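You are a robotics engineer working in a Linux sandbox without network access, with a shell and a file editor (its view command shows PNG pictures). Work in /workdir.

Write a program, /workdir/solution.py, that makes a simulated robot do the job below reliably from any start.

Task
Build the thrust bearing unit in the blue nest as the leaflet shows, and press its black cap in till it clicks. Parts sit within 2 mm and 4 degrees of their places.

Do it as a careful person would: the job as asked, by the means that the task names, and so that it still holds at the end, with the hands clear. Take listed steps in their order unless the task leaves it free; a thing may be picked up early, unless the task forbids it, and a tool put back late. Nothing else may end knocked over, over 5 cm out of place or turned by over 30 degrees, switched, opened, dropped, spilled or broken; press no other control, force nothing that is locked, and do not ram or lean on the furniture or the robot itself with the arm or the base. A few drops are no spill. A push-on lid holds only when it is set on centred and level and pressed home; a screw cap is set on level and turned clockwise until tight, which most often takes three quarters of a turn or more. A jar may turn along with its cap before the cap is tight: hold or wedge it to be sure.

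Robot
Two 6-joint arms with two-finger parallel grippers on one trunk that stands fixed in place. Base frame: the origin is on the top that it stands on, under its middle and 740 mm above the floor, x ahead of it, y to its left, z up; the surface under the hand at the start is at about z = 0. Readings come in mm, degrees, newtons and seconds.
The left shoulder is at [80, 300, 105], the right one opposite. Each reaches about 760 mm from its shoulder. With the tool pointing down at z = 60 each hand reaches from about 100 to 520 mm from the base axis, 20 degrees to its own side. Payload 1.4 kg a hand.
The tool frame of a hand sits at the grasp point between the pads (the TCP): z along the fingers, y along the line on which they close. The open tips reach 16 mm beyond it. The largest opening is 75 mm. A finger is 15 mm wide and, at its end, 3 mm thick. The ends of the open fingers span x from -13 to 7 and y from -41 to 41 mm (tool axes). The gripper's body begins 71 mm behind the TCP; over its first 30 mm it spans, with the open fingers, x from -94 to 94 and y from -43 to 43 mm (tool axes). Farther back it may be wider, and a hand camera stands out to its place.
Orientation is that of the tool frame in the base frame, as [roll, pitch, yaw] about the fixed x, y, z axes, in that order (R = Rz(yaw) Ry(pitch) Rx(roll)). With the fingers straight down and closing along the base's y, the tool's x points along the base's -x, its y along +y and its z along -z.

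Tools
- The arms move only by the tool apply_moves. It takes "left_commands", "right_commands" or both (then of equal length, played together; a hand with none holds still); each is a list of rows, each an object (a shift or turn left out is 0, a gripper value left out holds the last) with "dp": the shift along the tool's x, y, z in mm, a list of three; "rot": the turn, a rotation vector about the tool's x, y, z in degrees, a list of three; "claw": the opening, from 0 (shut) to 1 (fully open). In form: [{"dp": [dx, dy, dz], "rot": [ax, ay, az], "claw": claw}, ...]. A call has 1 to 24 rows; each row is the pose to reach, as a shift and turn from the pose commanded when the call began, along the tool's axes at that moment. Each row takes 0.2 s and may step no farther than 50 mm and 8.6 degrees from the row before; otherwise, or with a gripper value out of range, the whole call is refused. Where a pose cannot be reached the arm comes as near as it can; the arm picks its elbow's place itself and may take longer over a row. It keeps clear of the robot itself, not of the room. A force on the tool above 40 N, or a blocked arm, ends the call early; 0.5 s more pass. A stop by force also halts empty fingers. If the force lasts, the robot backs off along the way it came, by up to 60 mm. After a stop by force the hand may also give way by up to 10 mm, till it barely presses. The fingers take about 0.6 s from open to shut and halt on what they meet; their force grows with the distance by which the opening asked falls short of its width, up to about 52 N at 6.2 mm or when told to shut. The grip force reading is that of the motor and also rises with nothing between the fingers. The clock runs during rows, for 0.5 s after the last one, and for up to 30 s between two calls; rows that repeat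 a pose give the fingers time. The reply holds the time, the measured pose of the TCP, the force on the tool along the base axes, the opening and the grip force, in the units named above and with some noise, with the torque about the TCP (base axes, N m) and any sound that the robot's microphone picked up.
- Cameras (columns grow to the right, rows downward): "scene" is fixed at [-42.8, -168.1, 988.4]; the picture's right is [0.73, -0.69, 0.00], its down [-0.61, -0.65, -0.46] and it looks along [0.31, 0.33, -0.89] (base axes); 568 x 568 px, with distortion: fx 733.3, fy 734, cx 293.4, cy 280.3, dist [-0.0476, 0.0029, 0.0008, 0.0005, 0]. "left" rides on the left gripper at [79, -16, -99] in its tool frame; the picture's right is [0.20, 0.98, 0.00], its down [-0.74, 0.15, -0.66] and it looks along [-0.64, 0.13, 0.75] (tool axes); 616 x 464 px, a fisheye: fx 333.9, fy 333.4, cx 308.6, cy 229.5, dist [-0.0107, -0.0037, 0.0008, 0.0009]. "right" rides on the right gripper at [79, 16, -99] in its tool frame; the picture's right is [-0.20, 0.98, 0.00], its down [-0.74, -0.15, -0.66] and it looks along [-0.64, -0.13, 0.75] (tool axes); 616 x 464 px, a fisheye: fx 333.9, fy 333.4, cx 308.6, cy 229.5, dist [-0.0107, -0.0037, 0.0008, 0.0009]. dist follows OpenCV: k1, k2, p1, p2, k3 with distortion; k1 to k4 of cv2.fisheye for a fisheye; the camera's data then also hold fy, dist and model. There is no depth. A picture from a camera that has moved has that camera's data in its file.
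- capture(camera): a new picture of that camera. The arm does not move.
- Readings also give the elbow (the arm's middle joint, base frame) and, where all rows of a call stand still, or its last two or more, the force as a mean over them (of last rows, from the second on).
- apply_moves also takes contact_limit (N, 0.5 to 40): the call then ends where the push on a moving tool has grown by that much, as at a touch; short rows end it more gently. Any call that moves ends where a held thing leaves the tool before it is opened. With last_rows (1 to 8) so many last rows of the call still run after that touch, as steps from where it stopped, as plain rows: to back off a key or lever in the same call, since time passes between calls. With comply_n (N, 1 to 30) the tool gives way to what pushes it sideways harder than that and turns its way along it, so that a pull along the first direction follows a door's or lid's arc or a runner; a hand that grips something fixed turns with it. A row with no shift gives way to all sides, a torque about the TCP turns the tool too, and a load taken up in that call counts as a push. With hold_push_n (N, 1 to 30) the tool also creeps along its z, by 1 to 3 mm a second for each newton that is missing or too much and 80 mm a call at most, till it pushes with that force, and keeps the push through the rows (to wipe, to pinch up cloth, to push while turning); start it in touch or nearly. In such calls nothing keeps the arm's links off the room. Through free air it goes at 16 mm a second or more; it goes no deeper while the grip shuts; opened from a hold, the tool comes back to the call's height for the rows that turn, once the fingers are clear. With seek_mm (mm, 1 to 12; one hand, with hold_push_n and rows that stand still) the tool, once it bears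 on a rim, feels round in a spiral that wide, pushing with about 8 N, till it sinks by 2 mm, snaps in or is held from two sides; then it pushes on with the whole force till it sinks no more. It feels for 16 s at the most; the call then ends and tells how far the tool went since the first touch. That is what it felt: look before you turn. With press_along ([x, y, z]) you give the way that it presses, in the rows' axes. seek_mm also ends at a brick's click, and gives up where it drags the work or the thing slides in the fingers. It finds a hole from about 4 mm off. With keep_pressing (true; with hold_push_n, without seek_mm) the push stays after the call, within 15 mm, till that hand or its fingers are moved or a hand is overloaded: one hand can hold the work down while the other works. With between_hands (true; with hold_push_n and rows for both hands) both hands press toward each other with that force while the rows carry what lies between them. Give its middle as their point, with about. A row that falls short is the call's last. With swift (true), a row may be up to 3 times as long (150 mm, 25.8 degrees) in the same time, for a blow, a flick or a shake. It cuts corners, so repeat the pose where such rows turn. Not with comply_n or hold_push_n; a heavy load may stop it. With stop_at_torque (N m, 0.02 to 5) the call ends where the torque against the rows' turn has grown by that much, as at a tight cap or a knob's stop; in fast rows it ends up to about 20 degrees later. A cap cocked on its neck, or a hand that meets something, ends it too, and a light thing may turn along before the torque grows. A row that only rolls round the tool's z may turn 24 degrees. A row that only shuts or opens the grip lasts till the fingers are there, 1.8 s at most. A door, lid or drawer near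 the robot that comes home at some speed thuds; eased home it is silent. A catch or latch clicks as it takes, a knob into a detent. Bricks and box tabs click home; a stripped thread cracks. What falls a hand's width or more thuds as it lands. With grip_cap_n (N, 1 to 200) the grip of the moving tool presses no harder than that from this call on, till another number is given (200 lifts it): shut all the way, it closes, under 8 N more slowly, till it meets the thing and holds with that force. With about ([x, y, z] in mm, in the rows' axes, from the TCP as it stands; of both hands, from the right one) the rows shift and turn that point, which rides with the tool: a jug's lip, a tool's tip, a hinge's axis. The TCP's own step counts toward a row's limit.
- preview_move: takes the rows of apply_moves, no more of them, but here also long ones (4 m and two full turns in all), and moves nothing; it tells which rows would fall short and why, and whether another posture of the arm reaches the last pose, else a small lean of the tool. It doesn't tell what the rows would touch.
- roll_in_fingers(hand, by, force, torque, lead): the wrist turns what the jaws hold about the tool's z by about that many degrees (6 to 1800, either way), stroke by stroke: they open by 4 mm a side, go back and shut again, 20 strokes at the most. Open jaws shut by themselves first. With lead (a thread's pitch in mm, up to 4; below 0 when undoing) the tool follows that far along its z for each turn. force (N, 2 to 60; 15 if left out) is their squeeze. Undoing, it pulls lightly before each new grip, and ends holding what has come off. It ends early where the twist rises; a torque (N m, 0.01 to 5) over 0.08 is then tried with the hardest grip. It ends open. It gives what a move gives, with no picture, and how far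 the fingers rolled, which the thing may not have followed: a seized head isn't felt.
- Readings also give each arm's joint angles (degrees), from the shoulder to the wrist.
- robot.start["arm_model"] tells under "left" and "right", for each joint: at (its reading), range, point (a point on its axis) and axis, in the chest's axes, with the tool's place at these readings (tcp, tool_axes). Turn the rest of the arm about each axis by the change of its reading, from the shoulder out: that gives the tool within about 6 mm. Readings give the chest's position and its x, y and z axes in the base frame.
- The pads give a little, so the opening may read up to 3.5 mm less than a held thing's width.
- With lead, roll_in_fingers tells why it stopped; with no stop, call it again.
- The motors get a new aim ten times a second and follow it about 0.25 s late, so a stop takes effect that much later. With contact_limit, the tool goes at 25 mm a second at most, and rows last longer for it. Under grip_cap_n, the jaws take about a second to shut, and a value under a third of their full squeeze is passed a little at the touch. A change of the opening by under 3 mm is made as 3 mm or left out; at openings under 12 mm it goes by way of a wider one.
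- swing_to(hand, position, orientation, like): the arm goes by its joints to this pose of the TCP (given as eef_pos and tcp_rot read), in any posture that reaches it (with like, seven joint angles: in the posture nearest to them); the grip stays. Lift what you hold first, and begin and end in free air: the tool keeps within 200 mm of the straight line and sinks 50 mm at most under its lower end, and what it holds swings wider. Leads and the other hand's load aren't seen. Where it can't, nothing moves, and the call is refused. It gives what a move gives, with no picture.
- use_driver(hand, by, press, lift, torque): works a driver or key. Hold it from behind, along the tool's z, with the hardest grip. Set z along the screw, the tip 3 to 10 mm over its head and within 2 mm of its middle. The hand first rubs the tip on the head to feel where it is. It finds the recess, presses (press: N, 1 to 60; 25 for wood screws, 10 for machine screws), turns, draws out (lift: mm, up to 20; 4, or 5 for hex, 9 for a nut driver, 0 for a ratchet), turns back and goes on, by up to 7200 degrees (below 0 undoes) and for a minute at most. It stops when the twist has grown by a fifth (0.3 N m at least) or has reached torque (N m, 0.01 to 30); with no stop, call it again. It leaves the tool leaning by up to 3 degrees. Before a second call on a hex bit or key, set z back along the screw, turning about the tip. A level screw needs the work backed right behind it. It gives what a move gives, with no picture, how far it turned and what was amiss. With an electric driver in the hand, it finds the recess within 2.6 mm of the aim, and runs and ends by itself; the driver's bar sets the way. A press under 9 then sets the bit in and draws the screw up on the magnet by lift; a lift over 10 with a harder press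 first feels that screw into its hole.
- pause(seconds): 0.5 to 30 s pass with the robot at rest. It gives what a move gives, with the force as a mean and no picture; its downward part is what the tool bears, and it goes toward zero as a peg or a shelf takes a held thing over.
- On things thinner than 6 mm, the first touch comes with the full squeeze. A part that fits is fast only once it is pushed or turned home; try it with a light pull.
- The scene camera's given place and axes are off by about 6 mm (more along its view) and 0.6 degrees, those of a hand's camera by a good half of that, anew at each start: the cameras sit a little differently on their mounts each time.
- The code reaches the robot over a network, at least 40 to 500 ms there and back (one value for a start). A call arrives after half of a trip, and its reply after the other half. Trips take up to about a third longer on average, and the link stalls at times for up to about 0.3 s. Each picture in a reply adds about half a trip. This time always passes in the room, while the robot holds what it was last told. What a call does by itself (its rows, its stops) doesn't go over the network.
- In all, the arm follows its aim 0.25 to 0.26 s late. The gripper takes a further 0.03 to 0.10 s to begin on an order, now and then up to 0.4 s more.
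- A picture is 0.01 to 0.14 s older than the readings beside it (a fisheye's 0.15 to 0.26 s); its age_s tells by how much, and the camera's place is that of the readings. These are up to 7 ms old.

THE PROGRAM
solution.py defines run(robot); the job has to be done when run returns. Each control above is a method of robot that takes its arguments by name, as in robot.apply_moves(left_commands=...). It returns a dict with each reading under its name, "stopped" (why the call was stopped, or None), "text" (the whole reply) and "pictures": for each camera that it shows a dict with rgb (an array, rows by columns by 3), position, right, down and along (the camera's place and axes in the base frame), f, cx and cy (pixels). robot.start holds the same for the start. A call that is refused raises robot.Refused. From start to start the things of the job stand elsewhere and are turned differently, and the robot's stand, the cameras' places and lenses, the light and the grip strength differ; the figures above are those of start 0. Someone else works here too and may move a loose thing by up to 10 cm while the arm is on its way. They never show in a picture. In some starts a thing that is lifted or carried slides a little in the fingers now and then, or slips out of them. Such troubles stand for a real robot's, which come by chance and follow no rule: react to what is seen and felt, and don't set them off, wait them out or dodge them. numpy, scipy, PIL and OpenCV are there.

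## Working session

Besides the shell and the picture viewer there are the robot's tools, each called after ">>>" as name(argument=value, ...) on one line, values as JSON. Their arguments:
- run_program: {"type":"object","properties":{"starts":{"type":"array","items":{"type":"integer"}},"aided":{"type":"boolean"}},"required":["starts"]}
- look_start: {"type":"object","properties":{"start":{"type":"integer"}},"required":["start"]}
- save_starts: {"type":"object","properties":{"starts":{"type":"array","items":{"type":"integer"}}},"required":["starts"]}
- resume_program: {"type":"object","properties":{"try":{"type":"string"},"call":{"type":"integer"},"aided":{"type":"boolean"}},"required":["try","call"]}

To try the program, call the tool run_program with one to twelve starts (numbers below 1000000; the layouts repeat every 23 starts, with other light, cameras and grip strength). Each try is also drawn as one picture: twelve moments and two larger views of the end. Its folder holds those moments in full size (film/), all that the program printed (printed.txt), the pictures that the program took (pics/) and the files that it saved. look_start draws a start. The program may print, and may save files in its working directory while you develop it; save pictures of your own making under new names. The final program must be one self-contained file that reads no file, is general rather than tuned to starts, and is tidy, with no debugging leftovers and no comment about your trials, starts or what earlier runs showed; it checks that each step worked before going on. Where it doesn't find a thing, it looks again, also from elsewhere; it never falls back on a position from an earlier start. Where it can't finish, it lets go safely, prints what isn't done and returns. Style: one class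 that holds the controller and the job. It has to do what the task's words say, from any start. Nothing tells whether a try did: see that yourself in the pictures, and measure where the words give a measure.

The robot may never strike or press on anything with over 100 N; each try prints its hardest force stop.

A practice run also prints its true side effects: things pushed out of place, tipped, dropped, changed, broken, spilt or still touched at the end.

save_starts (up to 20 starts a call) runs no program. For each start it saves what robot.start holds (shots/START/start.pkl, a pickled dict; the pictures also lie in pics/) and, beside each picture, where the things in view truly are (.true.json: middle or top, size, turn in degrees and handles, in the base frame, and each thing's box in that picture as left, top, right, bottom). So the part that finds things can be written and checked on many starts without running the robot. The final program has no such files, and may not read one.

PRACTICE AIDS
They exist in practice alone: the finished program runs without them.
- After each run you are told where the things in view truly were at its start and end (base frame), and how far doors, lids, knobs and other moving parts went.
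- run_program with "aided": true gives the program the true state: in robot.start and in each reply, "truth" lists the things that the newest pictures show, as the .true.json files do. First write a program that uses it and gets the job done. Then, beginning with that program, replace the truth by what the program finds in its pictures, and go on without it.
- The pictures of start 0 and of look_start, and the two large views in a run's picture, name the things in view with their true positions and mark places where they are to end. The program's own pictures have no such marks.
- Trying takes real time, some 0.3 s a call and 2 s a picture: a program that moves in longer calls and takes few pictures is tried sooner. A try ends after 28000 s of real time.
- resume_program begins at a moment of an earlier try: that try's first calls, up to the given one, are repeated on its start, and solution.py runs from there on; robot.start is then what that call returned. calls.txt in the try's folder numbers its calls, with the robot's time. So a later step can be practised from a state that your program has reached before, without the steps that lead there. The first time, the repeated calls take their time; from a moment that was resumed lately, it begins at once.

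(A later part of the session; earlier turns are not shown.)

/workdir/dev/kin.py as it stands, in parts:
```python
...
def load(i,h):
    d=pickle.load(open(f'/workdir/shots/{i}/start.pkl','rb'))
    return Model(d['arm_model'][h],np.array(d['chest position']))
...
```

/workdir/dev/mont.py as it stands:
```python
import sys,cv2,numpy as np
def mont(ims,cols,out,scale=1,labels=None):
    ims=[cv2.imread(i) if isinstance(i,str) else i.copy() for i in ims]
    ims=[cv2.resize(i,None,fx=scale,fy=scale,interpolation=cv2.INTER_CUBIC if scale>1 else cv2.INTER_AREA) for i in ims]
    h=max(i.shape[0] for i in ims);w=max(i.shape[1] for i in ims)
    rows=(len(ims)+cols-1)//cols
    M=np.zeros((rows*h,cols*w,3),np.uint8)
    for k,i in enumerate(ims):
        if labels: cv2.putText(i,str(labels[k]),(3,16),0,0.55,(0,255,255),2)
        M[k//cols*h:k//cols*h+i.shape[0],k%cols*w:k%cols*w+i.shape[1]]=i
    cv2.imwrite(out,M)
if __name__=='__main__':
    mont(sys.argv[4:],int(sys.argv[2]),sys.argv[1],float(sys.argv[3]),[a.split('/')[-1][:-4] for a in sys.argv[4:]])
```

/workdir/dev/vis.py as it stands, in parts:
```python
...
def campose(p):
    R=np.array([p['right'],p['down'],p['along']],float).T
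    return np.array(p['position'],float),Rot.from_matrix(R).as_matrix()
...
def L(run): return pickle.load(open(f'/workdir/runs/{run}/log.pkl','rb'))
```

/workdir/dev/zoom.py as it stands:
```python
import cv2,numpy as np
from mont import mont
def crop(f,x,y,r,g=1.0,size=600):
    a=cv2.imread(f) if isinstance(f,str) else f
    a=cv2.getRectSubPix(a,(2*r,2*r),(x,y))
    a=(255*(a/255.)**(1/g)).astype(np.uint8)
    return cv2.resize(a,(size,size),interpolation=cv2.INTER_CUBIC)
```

View /workdir/start0/pics/000_scene.png

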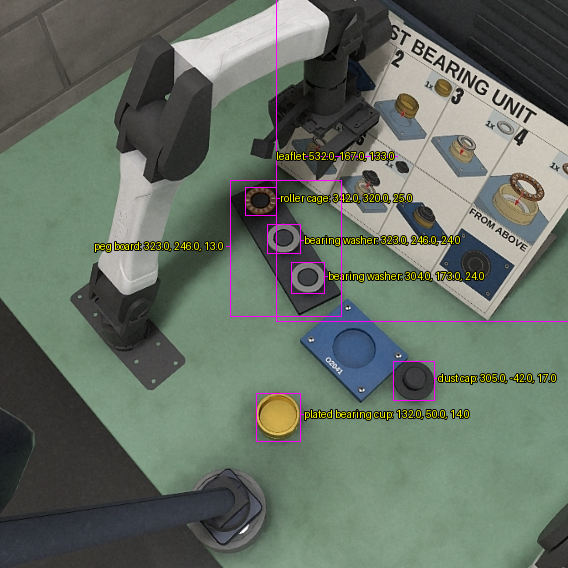

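```bash
cd /workdir; cat dev/a5.py dev/a10.py; cat shots/0/pics/000_scene.true.json; ls runs/003_start10/pics; python3 -c "
import pickle
d=pickle.load(open('shots/0/start.pkl','rb'))
print(d['arm_model']); print(d['text'])"
```

```text
from ef import *
import json
def lp(f):
    p=json.load(open(f+'.json'));p['rgb']=cv2.imread(f+'.png')[...,::-1].copy();return p
def visible(P,cam,solids):
    d=cam-P;d/=np.linalg.norm(d,axis=1)[:,None]
    Q=P[:,None]+d[:,None]*np.arange(1.5,70,.5)[None,:,None]
    r=np.hypot(Q[...,0],Q[...,1]);z=Q[...,2];hid=np.zeros(len(P),bool)
    for r0,r1,z0,z1 in solids: hid|=((r>r0)&(r<r1)&(z>z0)&(z<z1)).any(1)
    return ~hid
def revfit(p,x0,sig,shape,ws,show):
    def model(x):
        t,R=campose(p);Ro=Rot.from_rotvec([x[3],x[4],0],degrees=True).as_matrix()
        cs,sol=shape(x[6:])
        v=visible(np.vstack([circ(*c)[0] for c in cs]),Ro.T@(t-x[:3]),sol)
        def f(x):
            A=[circ(*c) for c in shape(x[6:])[0]]
            return place(p,x,np.vstack([a[0] for a in A])[v],np.vstack([a[1] for a in A])[v])
        return f
    return fit(p,model,x0,sig,ws,show)
def init(p,u,v,wpx,dia,z):
    t,R=campose(p);a=ray(p,[u-wpx/2,v]);b=ray(p,[u+wpx/2,v])
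    c=t+R@ray(p,[u,v])*dia/np.linalg.norm(a-b)*1.02
    return list(c-[0,0,z])+[0,2.5,0]
cup=lambda s:([(29.5,26.7),(s[0],26.7),(s[0]-.3,s[1]),(29.7,.3)],[(s[0],29.7,0,26.7),(-1,29.7,0,s[1])])
wash=lambda s:([(24.7,4.2),(24.7,.3),(s[0],4.2)],[(s[0],24.7,0.3,4.2)])
cage=lambda s:([(24.4,5),(24.4,s[1]),(s[0],5)],[(s[0],24.4,s[1],5)])
cap=lambda s:([(28.3,s[0]),(28.3,s[1]),(s[2],s[0]),(s[2],s[3]),(s[4],33),(s[5],0.5)],[(-1,28.3,s[1],s[0]),(-1,s[2],s[0],s[3]),(-1,s[4],0,33),(-1,s[5],0,s[1])])
if __name__=='__main__':
  show=[];d='../runs/003_start10/pics/'
  D=L('006_start10');E=L('006_start33')
  for p,ini,sh,s0 in [(lp(d+'006_right'),(302,142,121,60,27),cup,[25.6,5]),(lp(d+'009_right'),(298,133,128,60,27),cup,[25.6,5]),
    (lp(d+'041_left'),(301,152,99,50,4),wash,[15.5]),(lp(d+'045_left'),(308,145,122,50,4),wash,[15.5]),(lp(d+'048_left'),(308,170,96,49,5),cage,[15.5,1]),(lp(d+'045_left'),(494,95,145,49,5),cage,[15.5,1]),
    (lp(d+'017_right'),(302,140,107,57,18),cap,[18,15,15,31,13,14.5]),(lp(d+'020_right'),(287,110,129,57,18),cap,[18,15,15,31,13,14.5]),(E['pics'][8]['pic'],(288,172,116,57,18),cap,[18,15,15,31,13,14.5])]:
    best=None
    for k in range(12):
        x0=np.array(init(p,*ini)+s0);x0[:3]+=np.random.default_rng(k).normal(size=3)*1.2
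        r=revfit(p,x0,[30,30,30,.1,.1,.001]+[.05]*len(s0),sh,(5,3,2),None)
        r=revfit(p,r[0],[30,30,30,1,1,.001]+[1]*len(s0),sh,(3,2,2),None)
        if best is None or r[2]>best[2]: best=r
    x,sd,fr=revfit(p,best[0],[30,30,30,1,1,.001]+[1]*len(s0),sh,(2,2),show)
    print(x,round(sd,2),round(fr,2))
  mont(show,3,'v.png')
from ef import *
import glob
rel=pickle.load(open('apex.pkl','rb'))['right'][1]
Rc=Rot.from_matrix(rel[3:].reshape(3,3).T).as_matrix();tc=np.array([79,16.4,-99.2])
def outline(s,w):
    V=np.array([[s[0],s[9],-18],[s[1],s[10],0],[s[11],s[12],9],[s[2],s[13],16],[s[3],s[8],16],[s[3],s[4],16],[s[14],s[5],5],[s[15],s[6],-5],[s[16],s[7],-14]])
    n=[0,8,5,6,3,8,8,0];P=[];T=[]
    for i,k in enumerate(n):
        for f in (np.arange(k)+.5)/max(k,1)*.8+.1: P.append(V[i]+f*(V[i+1]-V[i]));T.append((V[i+1]-V[i])/np.linalg.norm(V[i+1]-V[i]))
    P=np.array(P)+[0,w/2,0];T=np.array(T)
    return np.vstack([P,P*[1,-1,1]]),np.vstack([T,T*[1,-1,1]])
s0=np.array([-36.82,-20.71,-1.63,6.,2.88,5.62,7.29,9.53,0.,1.69,0.52,-6.91,-0.28,0,5,5,5])
pics=[]
for r in sorted(glob.glob('../runs/011*')):
    pics.append([(P['pic'],75*c,P['r']['right_grip_width']) for P,c in zip(L(r[8:])['pics'],(1,.6,.25,.8))])
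def F(x,s,w):
    P,T=outline(s,w);R=Rc@Rot.from_euler('z',x[3],degrees=True).as_matrix();return (P-tc)@R+x[:3],(P+.1*T-tc)@R+x[:3]
X=[]
for ps in pics:
    X.append(max((fit(ps[0][0],lambda x:lambda x:F(x,s0,75),[a,b,0,0],[5,5,5,.3],(10,6,3,2)) for a in(-3,0,3) for b in (-3,0,3)),key=lambda r:r[2])[0])
X=np.array(X);s=s0.copy();print(X.mean(0))
for it in range(3):
    obs=[]
    for k,ps in enumerate(pics):
        for p,w,_ in ps:
            a,b=F(X[k],s,w);uv=proj(p,a);t=proj(p,b)-uv;t/=np.linalg.norm(t,axis=1)[:,None];n=t[:,::-1]*[1,-1]
            e,ok,c=edges(p,uv,n,3);obs.append((k,p,w,e,n,ok))
    sg=np.ones(17)*2;sg[3]=.001
    def res(z):
        s=z[:17];X=z[17:].reshape(-1,4)
        return np.concatenate([((proj(p,F(X[k],s,w)[0])-e)*n).sum(1)*ok for k,p,w,e,n,ok in obs]+[(s-s0)/sg,X[:,3]/.3])
    r=least_squares(res,np.r_[s,X.ravel()],loss='soft_l1',f_scale=.3);s=r.x[:17];X=r.x[17:].reshape(-1,4);print(s,np.median(abs(r.fun)))
for k,ps in enumerate(pics): print(X[k],*[fit(p,lambda x:lambda x:F(x,s,w),X[k],[5,5,5,.3],(3,2))[0][:3]-X[k,:3] for p,w,_ in ps],[p[2] for p in ps])
# nest height
for run,k,x0 in [('006_start10',9,[281.68,-6.57,6.47,-.45,2.52,90.16]),('006_start10',12,[280.7,-6.76,6.81,-.15,2.83,90.24]),('006_start33',12,[280.46,-6.26,13.24,-.11,3,90.08]),('006_start33',9,[281.33,-6.68,12.53,-.12,2.73,90.11])]:
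    p=L(run)['pics'][k]['pic']
    def f(x):
        A=[rect(62,x[6],0),[a[:30] for a in rect(62,x[6],-x[7])],[a[4:32] for a in circ(x[8],0)],[a[44:64] for a in circ(30.6,-x[9])]]
        return place(p,x,np.vstack([a[0] for a in A]),np.vstack([a[1] for a in A]))
    print(fit(p,lambda x:f,x0+[48,12,31,6],[5,5,5,2,2,2,1,4,1,3],(4,3,2)))
# leaflet
from a9 import truth
out=[]
for st in range(60):
    p=pickle.load(open(f'../shots/{st}/start.pkl','rb'))['pictures']['scene'];th=[t for t in truth(st) if t['name']=='leaflet'][0]
    def f(x):
        P,T=rect(210,x[8],0);R=Rot.from_euler('x',x[7],degrees=True).as_matrix()
        return place(p,x,(P+[0,x[8],0])@R.T+[0,x[6],2],T@R.T)
    x,sd,fr=fit(p,lambda x:f,th['centre'][:2]+[0,0,0,th['yaw'],-96,62,148],[2,2,.01,.01,.01,.3,20,5,5],(16,12,8,4,2))
    if fr>.6: out.append(x[6:])
print(len(out),np.median(out,0),np.std(out,0))
{"time_s": 0.0, "things": [{"name": "plated bearing cup", "centre": [132.0, 50.0, 14.0], "size": [60.0, 60.0, 27.0], "yaw": 102.0, "tilt": 0, "foot_top_z": [0.0, 27.0], "box": [256, 393, 300, 441]}, {"name": "bearing washer", "centre": [304.0, 173.0, 24.0], "size": [50.0, 50.0, 4.0], "yaw": -104.0, "tilt": 0, "foot_top_z": [22.0, 27.0], "box": [291, 262, 324, 293]}, {"name": "roller cage", "centre": [342.0, 320.0, 25.0], "size": [49.0, 49.0, 6.0], "yaw": -104.0, "tilt": 0, "foot_top_z": [22.0, 28.0], "box": [245, 187, 276, 215]}, {"name": "bearing washer", "centre": [323.0, 246.0, 24.0], "size": [50.0, 50.0, 4.0], "yaw": -104.0, "tilt": 0, "foot_top_z": [22.0, 27.0], "box": [267, 224, 300, 253]}, {"name": "dust cap", "centre": [305.0, -42.0, 17.0], "size": [57.0, 57.0, 33.0], "yaw": -23.0, "tilt": 0, "foot_top_z": [0.0, 33.0], "box": [393, 361, 434, 400]}, {"name": "peg board", "centre": [323.0, 246.0, 13.0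], "size": [230.0, 72.0, 26.0], "yaw": -104.0, "tilt": 0, "foot_top_z": [0.0, 26.0], "box": [230, 180, 341, 316]}, {"name": "leaflet", "centre": [532.0, 167.0, 133.0], "size": [420.0, 193.0, 265.0], "yaw": -84.0, "tilt": 0, "foot_top_z": [0.0, 265.0], "box": [276, -11, 590, 321]}]}000_left.json
000_left.png
000_right.json
000_right.png
000_scene.json
000_scene.png
002_right.json
002_right.png
006_right.json
006_right.png
009_right.json
009_right.png
013_right.json
013_right.png
017_right.json
017_right.png
020_right.json
020_right.png
024_right.json
024_right.png
028_right.json
028_right.png
031_right.json
031_right.png
034_right.json
034_right.png
036_right.json
036_right.png
041_left.json
041_left.png
045_left.json
045_left.png
048_left.json
048_left.png
052_left.json
052_left.png
053_scene.json
053_scene.png
{'left': {'at': [0.65, 24.56, 0.0, 76.31, 78.5, 88.69, 0.87], 'range': [[-148.0, 173.0], [-88.0, 118.0], [0.0, 0.0], [2.0, 175.0], [-88.0, 88.0], [2.0, 178.0], [-118.0, 118.0]], 'point': [[60.0, 300.0, -40.9], [80.0, 299.7, 0.0], [80.0, 299.7, 0.0], [189.7, 298.5, 240.1], [441.6, 295.7, 252.8], [481.9, 295.2, 179.3], [442.8, 294.9, 143.5]], 'axis': [[0.0, 0.0, -1.0], [0.0113, 0.9999, 0.0], [0.0, 0.0, 0.0], [0.0113, 0.9999, 0.0], [0.0113, 0.9999, 0.0], [0.9999, -0.0113, 0.0108], [-0.0105, 0.023, 0.9997]], 'slides': [False, False, False, False, False, False, False], 'tcp': [400.2, 291.7, 12.1], 'tool_axes': [[-0.9999, -0.0039, -0.0105], [-0.0037, 0.9997, -0.023], [0.0105, -0.023, -0.9997]]}, 'right': {'at': [0.58, 25.59, 0.0, 73.73, 81.02, 88.86, 1.06], 'range': [[-148.0, 173.0], [-88.0, 118.0], [0.0, 0.0], [2.0, 175.0], [-88.0, 88.0], [2.0, 178.0], [-118.0, 118.0]], 'point': [[60.0, -300.0, -40.9], [80.0, -299.8, 0.0], [80.0, -299.8, 0.0], [194.0, -298.6, 238.1], [445.5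, -296.1, 257.7], [484.5, -295.7, 183.5], [444.8, -295.4, 148.4]], 'axis': [[0.0, 0.0, 1.0], [-0.0101, 1.0, 0.0], [0.0, 0.0, 0.0], [-0.0101, 1.0, 0.0], [-0.0101, 1.0, 0.0], [-0.9999, -0.0101, 0.0059], [-0.0061, 0.0198, -0.9998]], 'slides': [False, False, False, False, False, False, False], 'tcp': [400.0, -292.5, 17.7], 'tool_axes': [[-0.9999, 0.0085, 0.0063], [0.0086, 0.9998, 0.0197], [-0.0061, 0.0198, -0.9998]]}}
time_s: 0.0
left_eef_pos: [400.1, 291.9, 117.1]
left_tcp_rot: [-178.7, 0.6, -179.8]
left_ft_force: [-0.2, 0.2, -0.5]
left_moment: [-0.02, 0.0, 0.04]
left_grip_width: 75.0
left_grip_force: 0.0
left_joint angles: [0.6, 24.6, 0.0, 76.3, 78.5, 88.7, 0.9]
left_elbow: [190.0, 299.0, 344.9]
right_eef_pos: [400.1, -292.6, 122.6]
right_tcp_rot: [178.9, -0.4, 179.5]
right_ft_force: [0.1, 0.2, -0.9]
right_moment: [-0.01, -0.02, 0.02]
right_grip_width: 75.0
right_grip_force: 0.1
right_joint angles: [0.6, 25.6, 0.0, 73.7, 81.0, 88.9, 1.1]
right_elbow: [194.2, -299.0, 343.0]
chest position: [0.0, -0.0, 104.9]
chest axes: [[1.0, 0.0, 0.0], [0.0, 1.0, 0.0], [0.0, 0.0, 1.0]]
```

```bash
cd /workdir/dev; d=../runs/003_start10/pics; python3 mont.py v.png 3 1 $d/006_right.png $d/020_right.png $d/028_right.png $d/041_left.png $d/045_left.png $d/052_left.png
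```

```text
(no output)
```

View /workdir/dev/v.png

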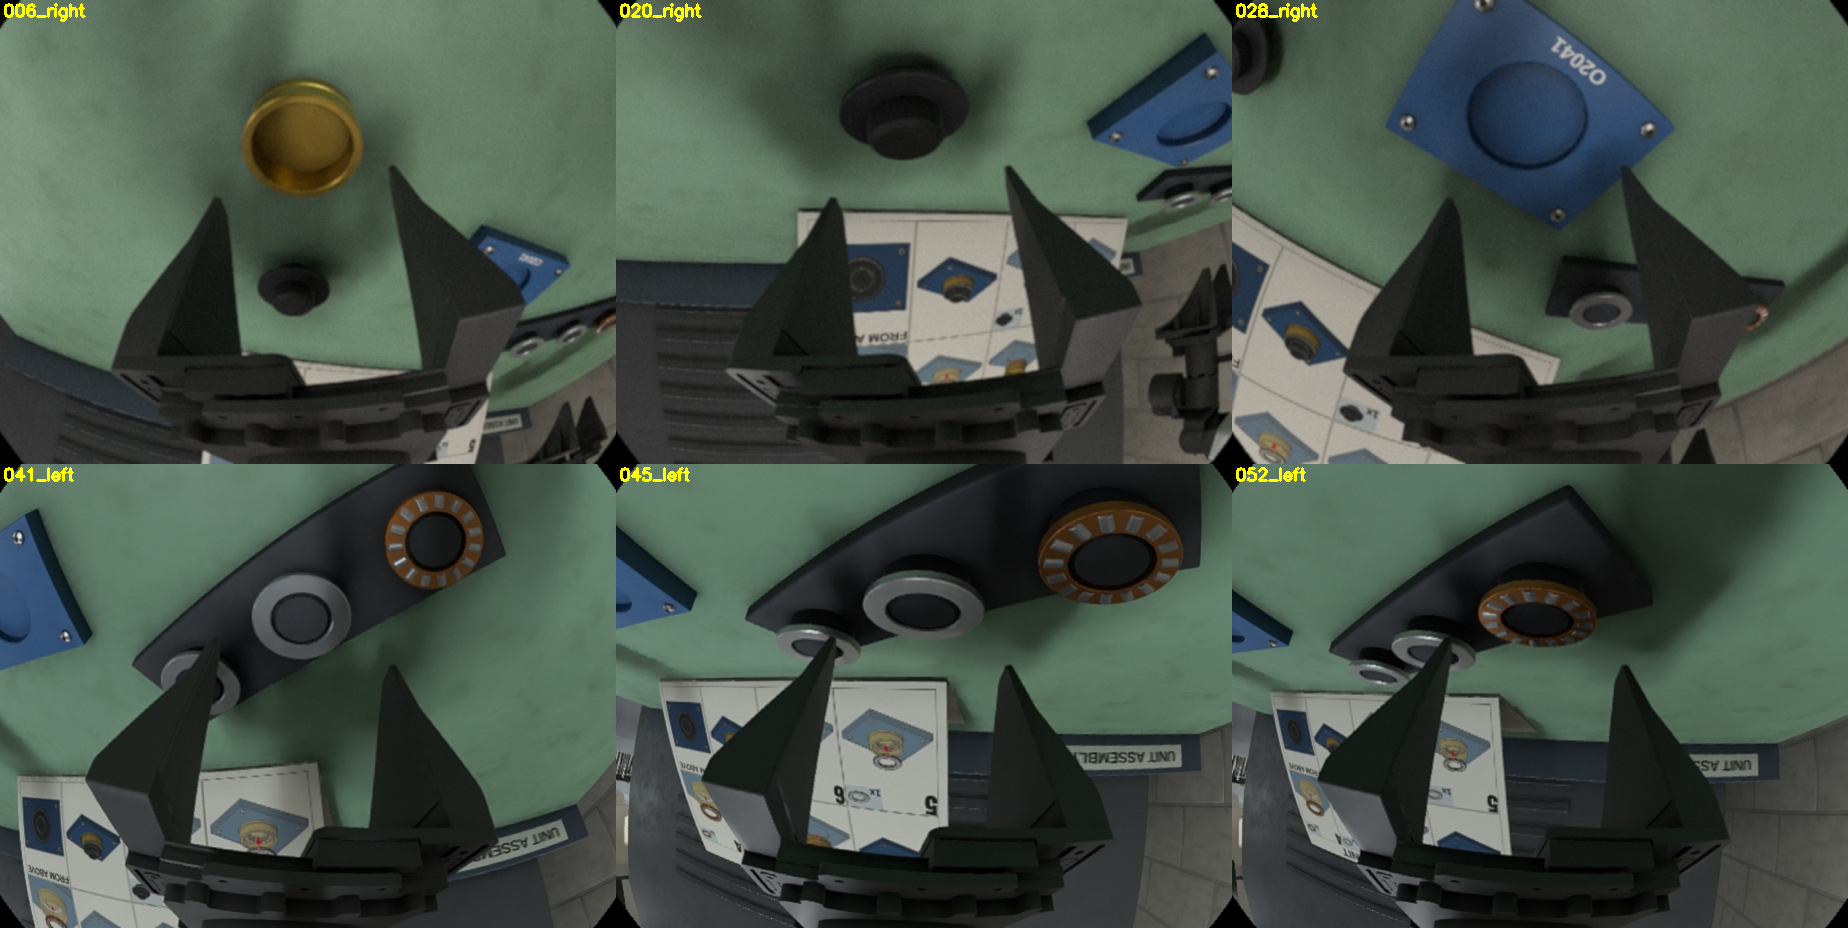

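```bash
cd /workdir/dev; cat > b1.py <<'E'
from vis import *
import glob
A=[];M={'left':[],'right':[]}
for f in sorted(glob.glob('../shots/*/start.pkl')):
    d=pickle.load(open(f,'rb'))
    for h in('left','right'):
        m=d['arm_model'][h];P=np.array(m['point']);X=np.array(m['axis']);R=np.array(m['tool_axes']).T
        W=P[6]+X[6]*((P[5]-P[6])@X[6])
        n=np.linalg.norm
        f2=P[4]-P[3];u=P[3]-P[1]
        A.append([*d['chest position'],P[0][0],abs(P[0][1]),n((P[1]-P[0])[:2]),n(u),n(f2),n(W-P[4]),*(R.T@(W-m['tcp'])),m['at'][3]-np.degrees(np.arccos(u@f2/n(u)/n(f2))),*(np.array(m['tcp'])+d['chest position']-d[h+'_eef_pos'])])
        Rt=Rot.from_euler('xyz',d[h+'_tcp_rot'],degrees=True).as_matrix();t,Rc=campose(d['pictures'][h])
        M[h].append([*(Rt.T@(t-d[h+'_eef_pos'])),*Rot.from_matrix(Rt.T@Rc).as_rotvec(degrees=True)])
A=np.array(A);print(A.mean(0));print(A.std(0))
for h in M: print(np.mean(M[h],0),np.std(M[h],0))
print({k:v for k,v in d.items() if k not in('pictures','arm_model')});print({k:v for k,v in d['pictures']['left'].items() if k!='rgb'})
E
python3 b1.py; python3 -c "import scipy,cv2,numpy,sys;print(scipy.__version__,cv2.__version__,numpy.__version__,sys.version)"
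```

```text
[   0.02   -0.01  105.     60.    300.     20.    264.03  252.24   74.    -44.01   -0.   -166.3    13.76    0.02   -0.02   -0.  ]
[0.1  0.11 0.12 0.   0.   0.01 0.03 0.04 0.04 0.04 0.04 0.05 0.01 0.15 0.15 0.15]
[ 78.96 -16.39 -99.8  -34.34 -27.96  74.69] [0.54 0.44 0.42 0.07 0.06 0.06]
[ 79.07  16.36 -99.06 -29.51 -36.23  96.81] [0.63 0.65 0.23 0.07 0.07 0.07]
{'stopped': None, 'text': 'time_s: 0.0\nleft_eef_pos: [302.7, 293.5, 148.6]\nleft_tcp_rot: [-179.1, -1.2, -179.6]\nleft_ft_force: [0.8, -0.6, 0.8]\nleft_moment: [-0.02, 0.01, -0.05]\nleft_grip_width: 75.0\nleft_grip_force: 0.0\nleft_joint angles: [0.7, 4.4, 0.0, 94.9, 81.9, 89.1, 1.1]\nleft_elbow: [100.1, 299.0, 367.8]\nright_eef_pos: [400.3, -292.7, 122.7]\nright_tcp_rot: [178.9, -0.4, 179.4]\nright_ft_force: [-0.1, 0.0, -0.3]\nright_moment: [0.02, 0.03, 0.01]\nright_grip_width: 75.0\nright_grip_force: 0.0\nright_joint angles: [0.5, 25.6, 0.0, 73.7, 81.0, 88.8, 1.1]\nright_elbow: [193.9, -298.9, 342.9]\nchest position: [0.0, 0.1, 105.1]\nchest axes: [[1.0, 0.0, 0.0], [0.0, 1.0, 0.0], [0.0, 0.0, 1.0]]', 'time_s': 0.0, 'left_eef_pos': [302.7, 293.5, 148.6], 'left_tcp_rot': [-179.1, -1.2, -179.6], 'left_ft_force': [0.8, -0.6, 0.8], 'left_moment': [-0.02, 0.01, -0.05], 'left_grip_width': 75.0, 'left_grip_force': 0.0, 'left_joint angles': [0.7, 4.4, 0.0, 94.9, 81.9, 89.1, 1.1], 'left_elbow': [100.1, 299.0, 367.8], 'right_eef_pos': [400.3, -292.7, 122.7], 'right_tcp_rot': [178.9, -0.4, 179.4], 'right_ft_force': [-0.1, 0.0, -0.3], 'right_moment': [0.02, 0.03, 0.01], 'right_grip_width': 75.0, 'right_grip_force': 0.0, 'right_joint angles': [0.5, 25.6, 0.0, 73.7, 81.0, 88.8, 1.1], 'right_elbow': [193.9, -298.9, 342.9], 'chest position': [0.0, 0.1, 105.1], 'chest axes': [[1.0, 0.0, 0.0], [0.0, 1.0, 0.0], [0.0,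 0.0, 1.0]]}
{'position': array([226.1, 278.8, 250.6]), 'right': array([-0.21,  0.98, -0.01]), 'down': array([0.75, 0.17, 0.64]), 'along': array([ 0.63,  0.12, -0.77]), 'f': 333.9, 'cx': 308.6, 'cy': 229.5, 'fy': 333.4, 'dist': array([-0.01, -0.  ,  0.  ,  0.  ]), 'model': 'fisheye', 'age_s': 0.222}
1.16.1 4.12.0 2.3.5 3.13.15 (main, Aug  5 2026, 12:25:43) [GCC 15.3.0]
```

```bash
cd /workdir/dev; cat > b2.py <<'E'
from vis import *
for run in ['006_start10','006_start33']:
    D=L(run)
    for P in D['pics']:
        h=P['h'];d=P['r']
        if h=='scene':continue
        Rt=Rot.from_euler('xyz',d[h+'_tcp_rot'],degrees=True).as_matrix();t,Rc=campose(P['pic'])
        print(h,d[h+'_eef_pos'],np.array([*(Rt.T@(t-d[h+'_eef_pos'])),*Rot.from_matrix(Rt.T@Rc).as_rotvec(degrees=True)]),P['pic']['right'].tolist())
E
python3 b2.py
```

```text
right [228.8, 9.7, 117.1] [ 79.87  16.75 -99.65 -29.47 -36.17  96.87] [-0.7917, 0.5889, 0.1624]
left [257.8, 89.5, 66.4] [  78.7   -16.5  -100.16  -34.28  -27.95   74.63] [0.3294, 0.9442, 0.0006]
right [228.8, 10.1, 116.9] [ 79.91  16.53 -99.76 -29.53 -36.06  96.9 ] [-0.792, 0.5886, 0.1624]
left [257.6, 89.6, 66.1] [  78.78  -16.54 -100.12  -34.21  -27.9    74.65] [0.3295, 0.9442, -0.0002]
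right [218.8, 13.4, 114.0] [ 79.58  16.7  -99.76 -29.53 -36.13  96.94] [-0.8012, 0.569, 0.1853]
left [286.3, 96.2, 65.2] [ 78.63 -15.45 -99.61 -34.34 -28.17  75.11] [0.8958, 0.4423, 0.0424]
right [218.9, 13.1, 113.5] [ 79.53  16.53 -99.88 -29.43 -36.2   96.88] [-0.7991, 0.5729, 0.1825]
right [309.2, -178.8, 43.6] [ 79.77  16.41 -99.02 -29.55 -36.22  96.8 ] [-0.2689, 0.9542, 0.1311]
right [278.6, -3.4, 72.2] [ 79.86  15.65 -99.53 -29.48 -36.15  96.84] [0.0911, 0.9686, 0.231]
right [284.3, 20.9, 103.0] [ 79.61  16.96 -99.38 -29.61 -36.22  96.81] [-0.9758, 0.1981, -0.0932]
right [290.7, -14.2, 102.4] [ 79.92  15.85 -99.42 -29.49 -36.18  96.8 ] [-0.1566, 0.9823, 0.1029]
right [264.0, 1.7, 71.6] [ 79.72  16.35 -99.32 -29.44 -36.2   96.82] [-0.0524, 0.9923, 0.113]
right [280.6, 2.8, 136.9] [ 79.55  17.26 -99.08 -29.58 -36.18  96.82] [-0.9951, 0.0311, 0.0942]
right [283.7, 3.7, 81.0] [ 79.89  16.5  -99.14 -29.49 -36.12  96.81] [-0.8793, 0.476, 0.0165]
right [272.8, 33.4, 134.2] [ 79.84  16.51 -99.44 -29.45 -36.15  96.79] [-0.4282, 0.9032, 0.032]
right [282.5, 6.9, 98.1] [ 79.57  17.03 -99.02 -29.55 -36.19  96.84] [-0.9784, 0.2042, 0.0337]
right [249.3, 32.5, 110.8] [ 79.77  15.99 -99.34 -29.43 -36.2   96.84] [-0.1962, 0.9794, -0.0479]
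right [266.9, -4.0, 98.1] [ 79.72  16.72 -99.15 -29.59 -36.19  96.8 ] [-0.9174, 0.3709, -0.1442]
right [264.2, 1.1, 64.1] [ 79.94  16.56 -99.15 -29.51 -36.19  96.82] [-0.6375, 0.7702, 0.0217]
right [261.4, -0.1, 62.9] [ 79.6   16.64 -98.9  -29.47 -36.13  96.86] [-0.6329, 0.7737, 0.0284]
right [263.4, 0.2, 62.3] [ 79.67  16.81 -99.09 -29.38 -36.18  96.81] [-0.6387, 0.7692, 0.0188]
right [261.8, 0.3, 63.3] [ 79.83  16.57 -99.12 -29.53 -36.17  96.85] [-0.6288, 0.777, 0.027]
left [257.0, -79.3, 61.3] [ 78.5  -16.24 -99.66 -34.31 -27.85  74.8 ] [0.1779, 0.9836, 0.0304]
left [230.8, -38.9, 69.5] [ 78.14 -16.1  -99.94 -34.24 -27.97  74.7 ] [0.8259, 0.5511, 0.1189]
left [239.2, -35.9, 88.6] [ 78.26 -16.07 -99.91 -34.25 -27.92  74.62] [0.4438, 0.888, 0.1203]
left [281.8, -52.2, 113.0] [ 78.14 -16.5  -99.53 -34.25 -27.93  74.67] [0.3394, 0.9373, 0.0789]
left [249.0, -53.6, 103.8] [ 78.64 -17.03 -99.78 -34.3  -27.84  74.66] [-0.3761, 0.9253, 0.0486]
left [270.6, -21.6, 42.8] [ 78.59 -16.78 -99.79 -34.34 -27.89  74.65] [-0.3258, 0.9407, 0.0939]
left [226.4, -42.5, 105.6] [ 78.56 -16.88 -99.69 -34.31 -27.91  74.7 ] [-0.1985, 0.9734, -0.1145]
left [260.1, -32.4, 72.3] [ 78.46 -16.74 -99.83 -34.23 -27.88  74.66] [0.2384, 0.9655, 0.1052]
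left [228.4, -52.4, 86.5] [ 78.44 -16.37 -99.61 -34.26 -27.98  74.68] [0.9151, 0.364, -0.1734]
left [269.3, -54.0, 110.1] [ 78.37 -16.43 -99.58 -34.33 -27.95  74.62] [0.8987, 0.4069, -0.1635]
left [244.8, -54.2, 52.6] [  78.54  -16.24 -100.25  -34.17  -27.91   74.64] [0.3334, 0.9426, 0.0213]
left [245.8, -50.0, 48.7] [ 78.57 -16.6  -99.99 -34.28 -27.94  74.71] [0.3414, 0.9396, 0.0233]
left [244.5, -54.9, 55.7] [ 78.56 -16.44 -99.94 -34.31 -27.95  74.7 ] [0.3374, 0.9411, 0.0219]
left [245.1, -49.5, 48.0] [ 78.77 -16.62 -99.98 -34.24 -27.98  74.67] [0.3378, 0.9408, 0.0285]
right [228.6, 8.8, 117.8] [ 78.48  16.24 -98.93 -29.5  -36.25  96.8 ] [-0.7917, 0.5892, 0.1612]
left [257.9, 89.5, 66.5] [ 79.49 -16.08 -99.27 -34.38 -28.04  74.7 ] [0.3323, 0.9431, 0.0007]
right [228.5, 8.8, 117.5] [ 78.64  16.28 -98.97 -29.47 -36.2   96.8 ] [-0.7918, 0.5891, 0.161]
left [257.8, 89.7, 66.4] [ 79.15 -15.95 -99.77 -34.34 -27.98  74.75] [0.3312, 0.9435, 0.0043]
right [219.9, 11.0, 114.5] [ 78.56  16.4  -98.86 -29.52 -36.25  96.8 ] [-0.7978, 0.5754, 0.1799]
left [284.3, 96.0, 65.3] [ 79.45 -15.36 -99.8  -34.37 -28.13  75.11] [0.8839, 0.4659, 0.0381]
right [220.1, 10.7, 114.2] [ 78.5   16.28 -98.68 -29.43 -36.27  96.8 ] [-0.7961, 0.5786, 0.1771]
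right [308.1, -181.4, 44.8] [ 78.26  16.37 -98.73 -29.55 -36.31  96.83] [-0.2657, 0.9556, 0.1273]
right [277.0, -5.6, 73.1] [ 78.49  16.39 -98.7  -29.56 -36.31  96.84] [0.0933, 0.9688, 0.2298]
right [283.2, 18.1, 102.9] [ 78.62  15.7  -99.16 -29.44 -36.23  96.73] [-0.975, 0.2023, -0.0919]
right [289.8, -16.7, 102.0] [ 78.39  16.42 -99.05 -29.5  -36.24  96.85] [-0.1597, 0.9816, 0.1052]
right [266.3, 0.6, 71.6] [ 78.65  16.59 -99.02 -29.51 -36.28  96.82] [-0.0534, 0.9923, 0.1117]
right [280.3, 1.8, 137.7] [ 78.95  15.62 -99.23 -29.47 -36.23  96.79] [-0.9952, 0.0276, 0.0944]
right [283.1, 2.5, 81.8] [ 78.71  16.08 -98.72 -29.5  -36.28  96.89] [-0.8787, 0.4772, 0.013]
right [271.3, 31.7, 131.5] [ 78.31  16.23 -99.04 -29.49 -36.26  96.84] [-0.4237, 0.9052, 0.0315]
right [284.1, 7.5, 100.2] [ 78.68  15.61 -99.1  -29.44 -36.23  96.83] [-0.9788, 0.2033, 0.0257]
right [250.4, 31.5, 109.3] [ 78.28  16.94 -99.01 -29.46 -36.38  96.89] [-0.1951, 0.9797, -0.0472]
right [266.7, -4.9, 97.7] [ 78.42  15.72 -99.36 -29.44 -36.2   96.76] [-0.9162, 0.3729, -0.1472]
right [261.6, -2.2, 63.0] [ 78.63  16.24 -98.93 -29.45 -36.28  96.84] [-0.638, 0.7698, 0.0163]
right [260.8, -0.8, 64.1] [ 78.41  15.92 -99.51 -29.51 -36.22  96.79] [-0.6281, 0.7776, 0.0295]
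right [263.3, 0.4, 63.2] [ 78.12  16.02 -99.11 -29.46 -36.3   96.86] [-0.6351, 0.7722, 0.0171]
right [260.0, -0.5, 64.1] [ 78.55  16.29 -99.35 -29.46 -36.25  96.86] [-0.6297, 0.7764, 0.0267]
left [235.3, -95.3, 58.1] [ 78.99 -15.87 -99.72 -34.32 -27.97  74.71] [0.2405, 0.9702, 0.031]
left [210.9, -55.1, 64.1] [ 79.41 -16.06 -99.8  -34.34 -28.04  74.75] [0.8611, 0.4938, 0.121]
left [221.5, -52.6, 85.7] [ 79.13 -16.25 -99.84 -34.37 -27.95  74.73] [0.5018, 0.8565, 0.1211]
left [263.5, -71.8, 109.7] [ 79.32 -16.2  -99.6  -34.31 -27.87  74.72] [0.405, 0.9112, 0.0752]
left [229.1, -69.6, 99.2] [ 78.97 -15.61 -99.62 -34.29 -27.99  74.69] [-0.3107, 0.9491, 0.05]
left [253.0, -41.5, 37.8] [ 78.88 -15.69 -99.49 -34.4  -28.    74.68] [-0.26, 0.9616, 0.0881]
left [207.1, -60.5, 100.2] [ 79.12 -16.09 -99.87 -34.4  -27.97  74.69] [-0.1379, 0.9841, -0.1117]
left [241.9, -50.0, 70.0] [ 79.44 -15.86 -99.63 -34.36 -27.95  74.73] [0.305, 0.9466, 0.1046]
left [210.5, -68.0, 81.7] [ 79.46 -16.48 -99.63 -34.38 -27.99  74.7 ] [0.938, 0.3024, -0.1696]
left [248.4, -71.5, 103.3] [  79.49  -16.48 -100.03  -34.36  -28.03   74.73] [0.9246, 0.3437, -0.1642]
left [225.6, -73.1, 52.5] [ 79.   -16.09 -99.31 -34.31 -27.97  74.73] [0.4013, 0.9158, 0.0195]
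left [225.7, -69.7, 48.5] [  79.3   -16.29 -100.1   -34.37  -28.03   74.64] [0.4024, 0.9153, 0.0181]
left [217.3, -69.7, 28.8] [ 79.34 -16.05 -99.78 -34.3  -27.93  74.65] [0.4049, 0.9116, 0.0717]
left [219.3, -66.7, 28.8] [ 79.29 -16.31 -99.93 -34.36 -27.93  74.69] [0.4076, 0.9106, 0.0689]
```

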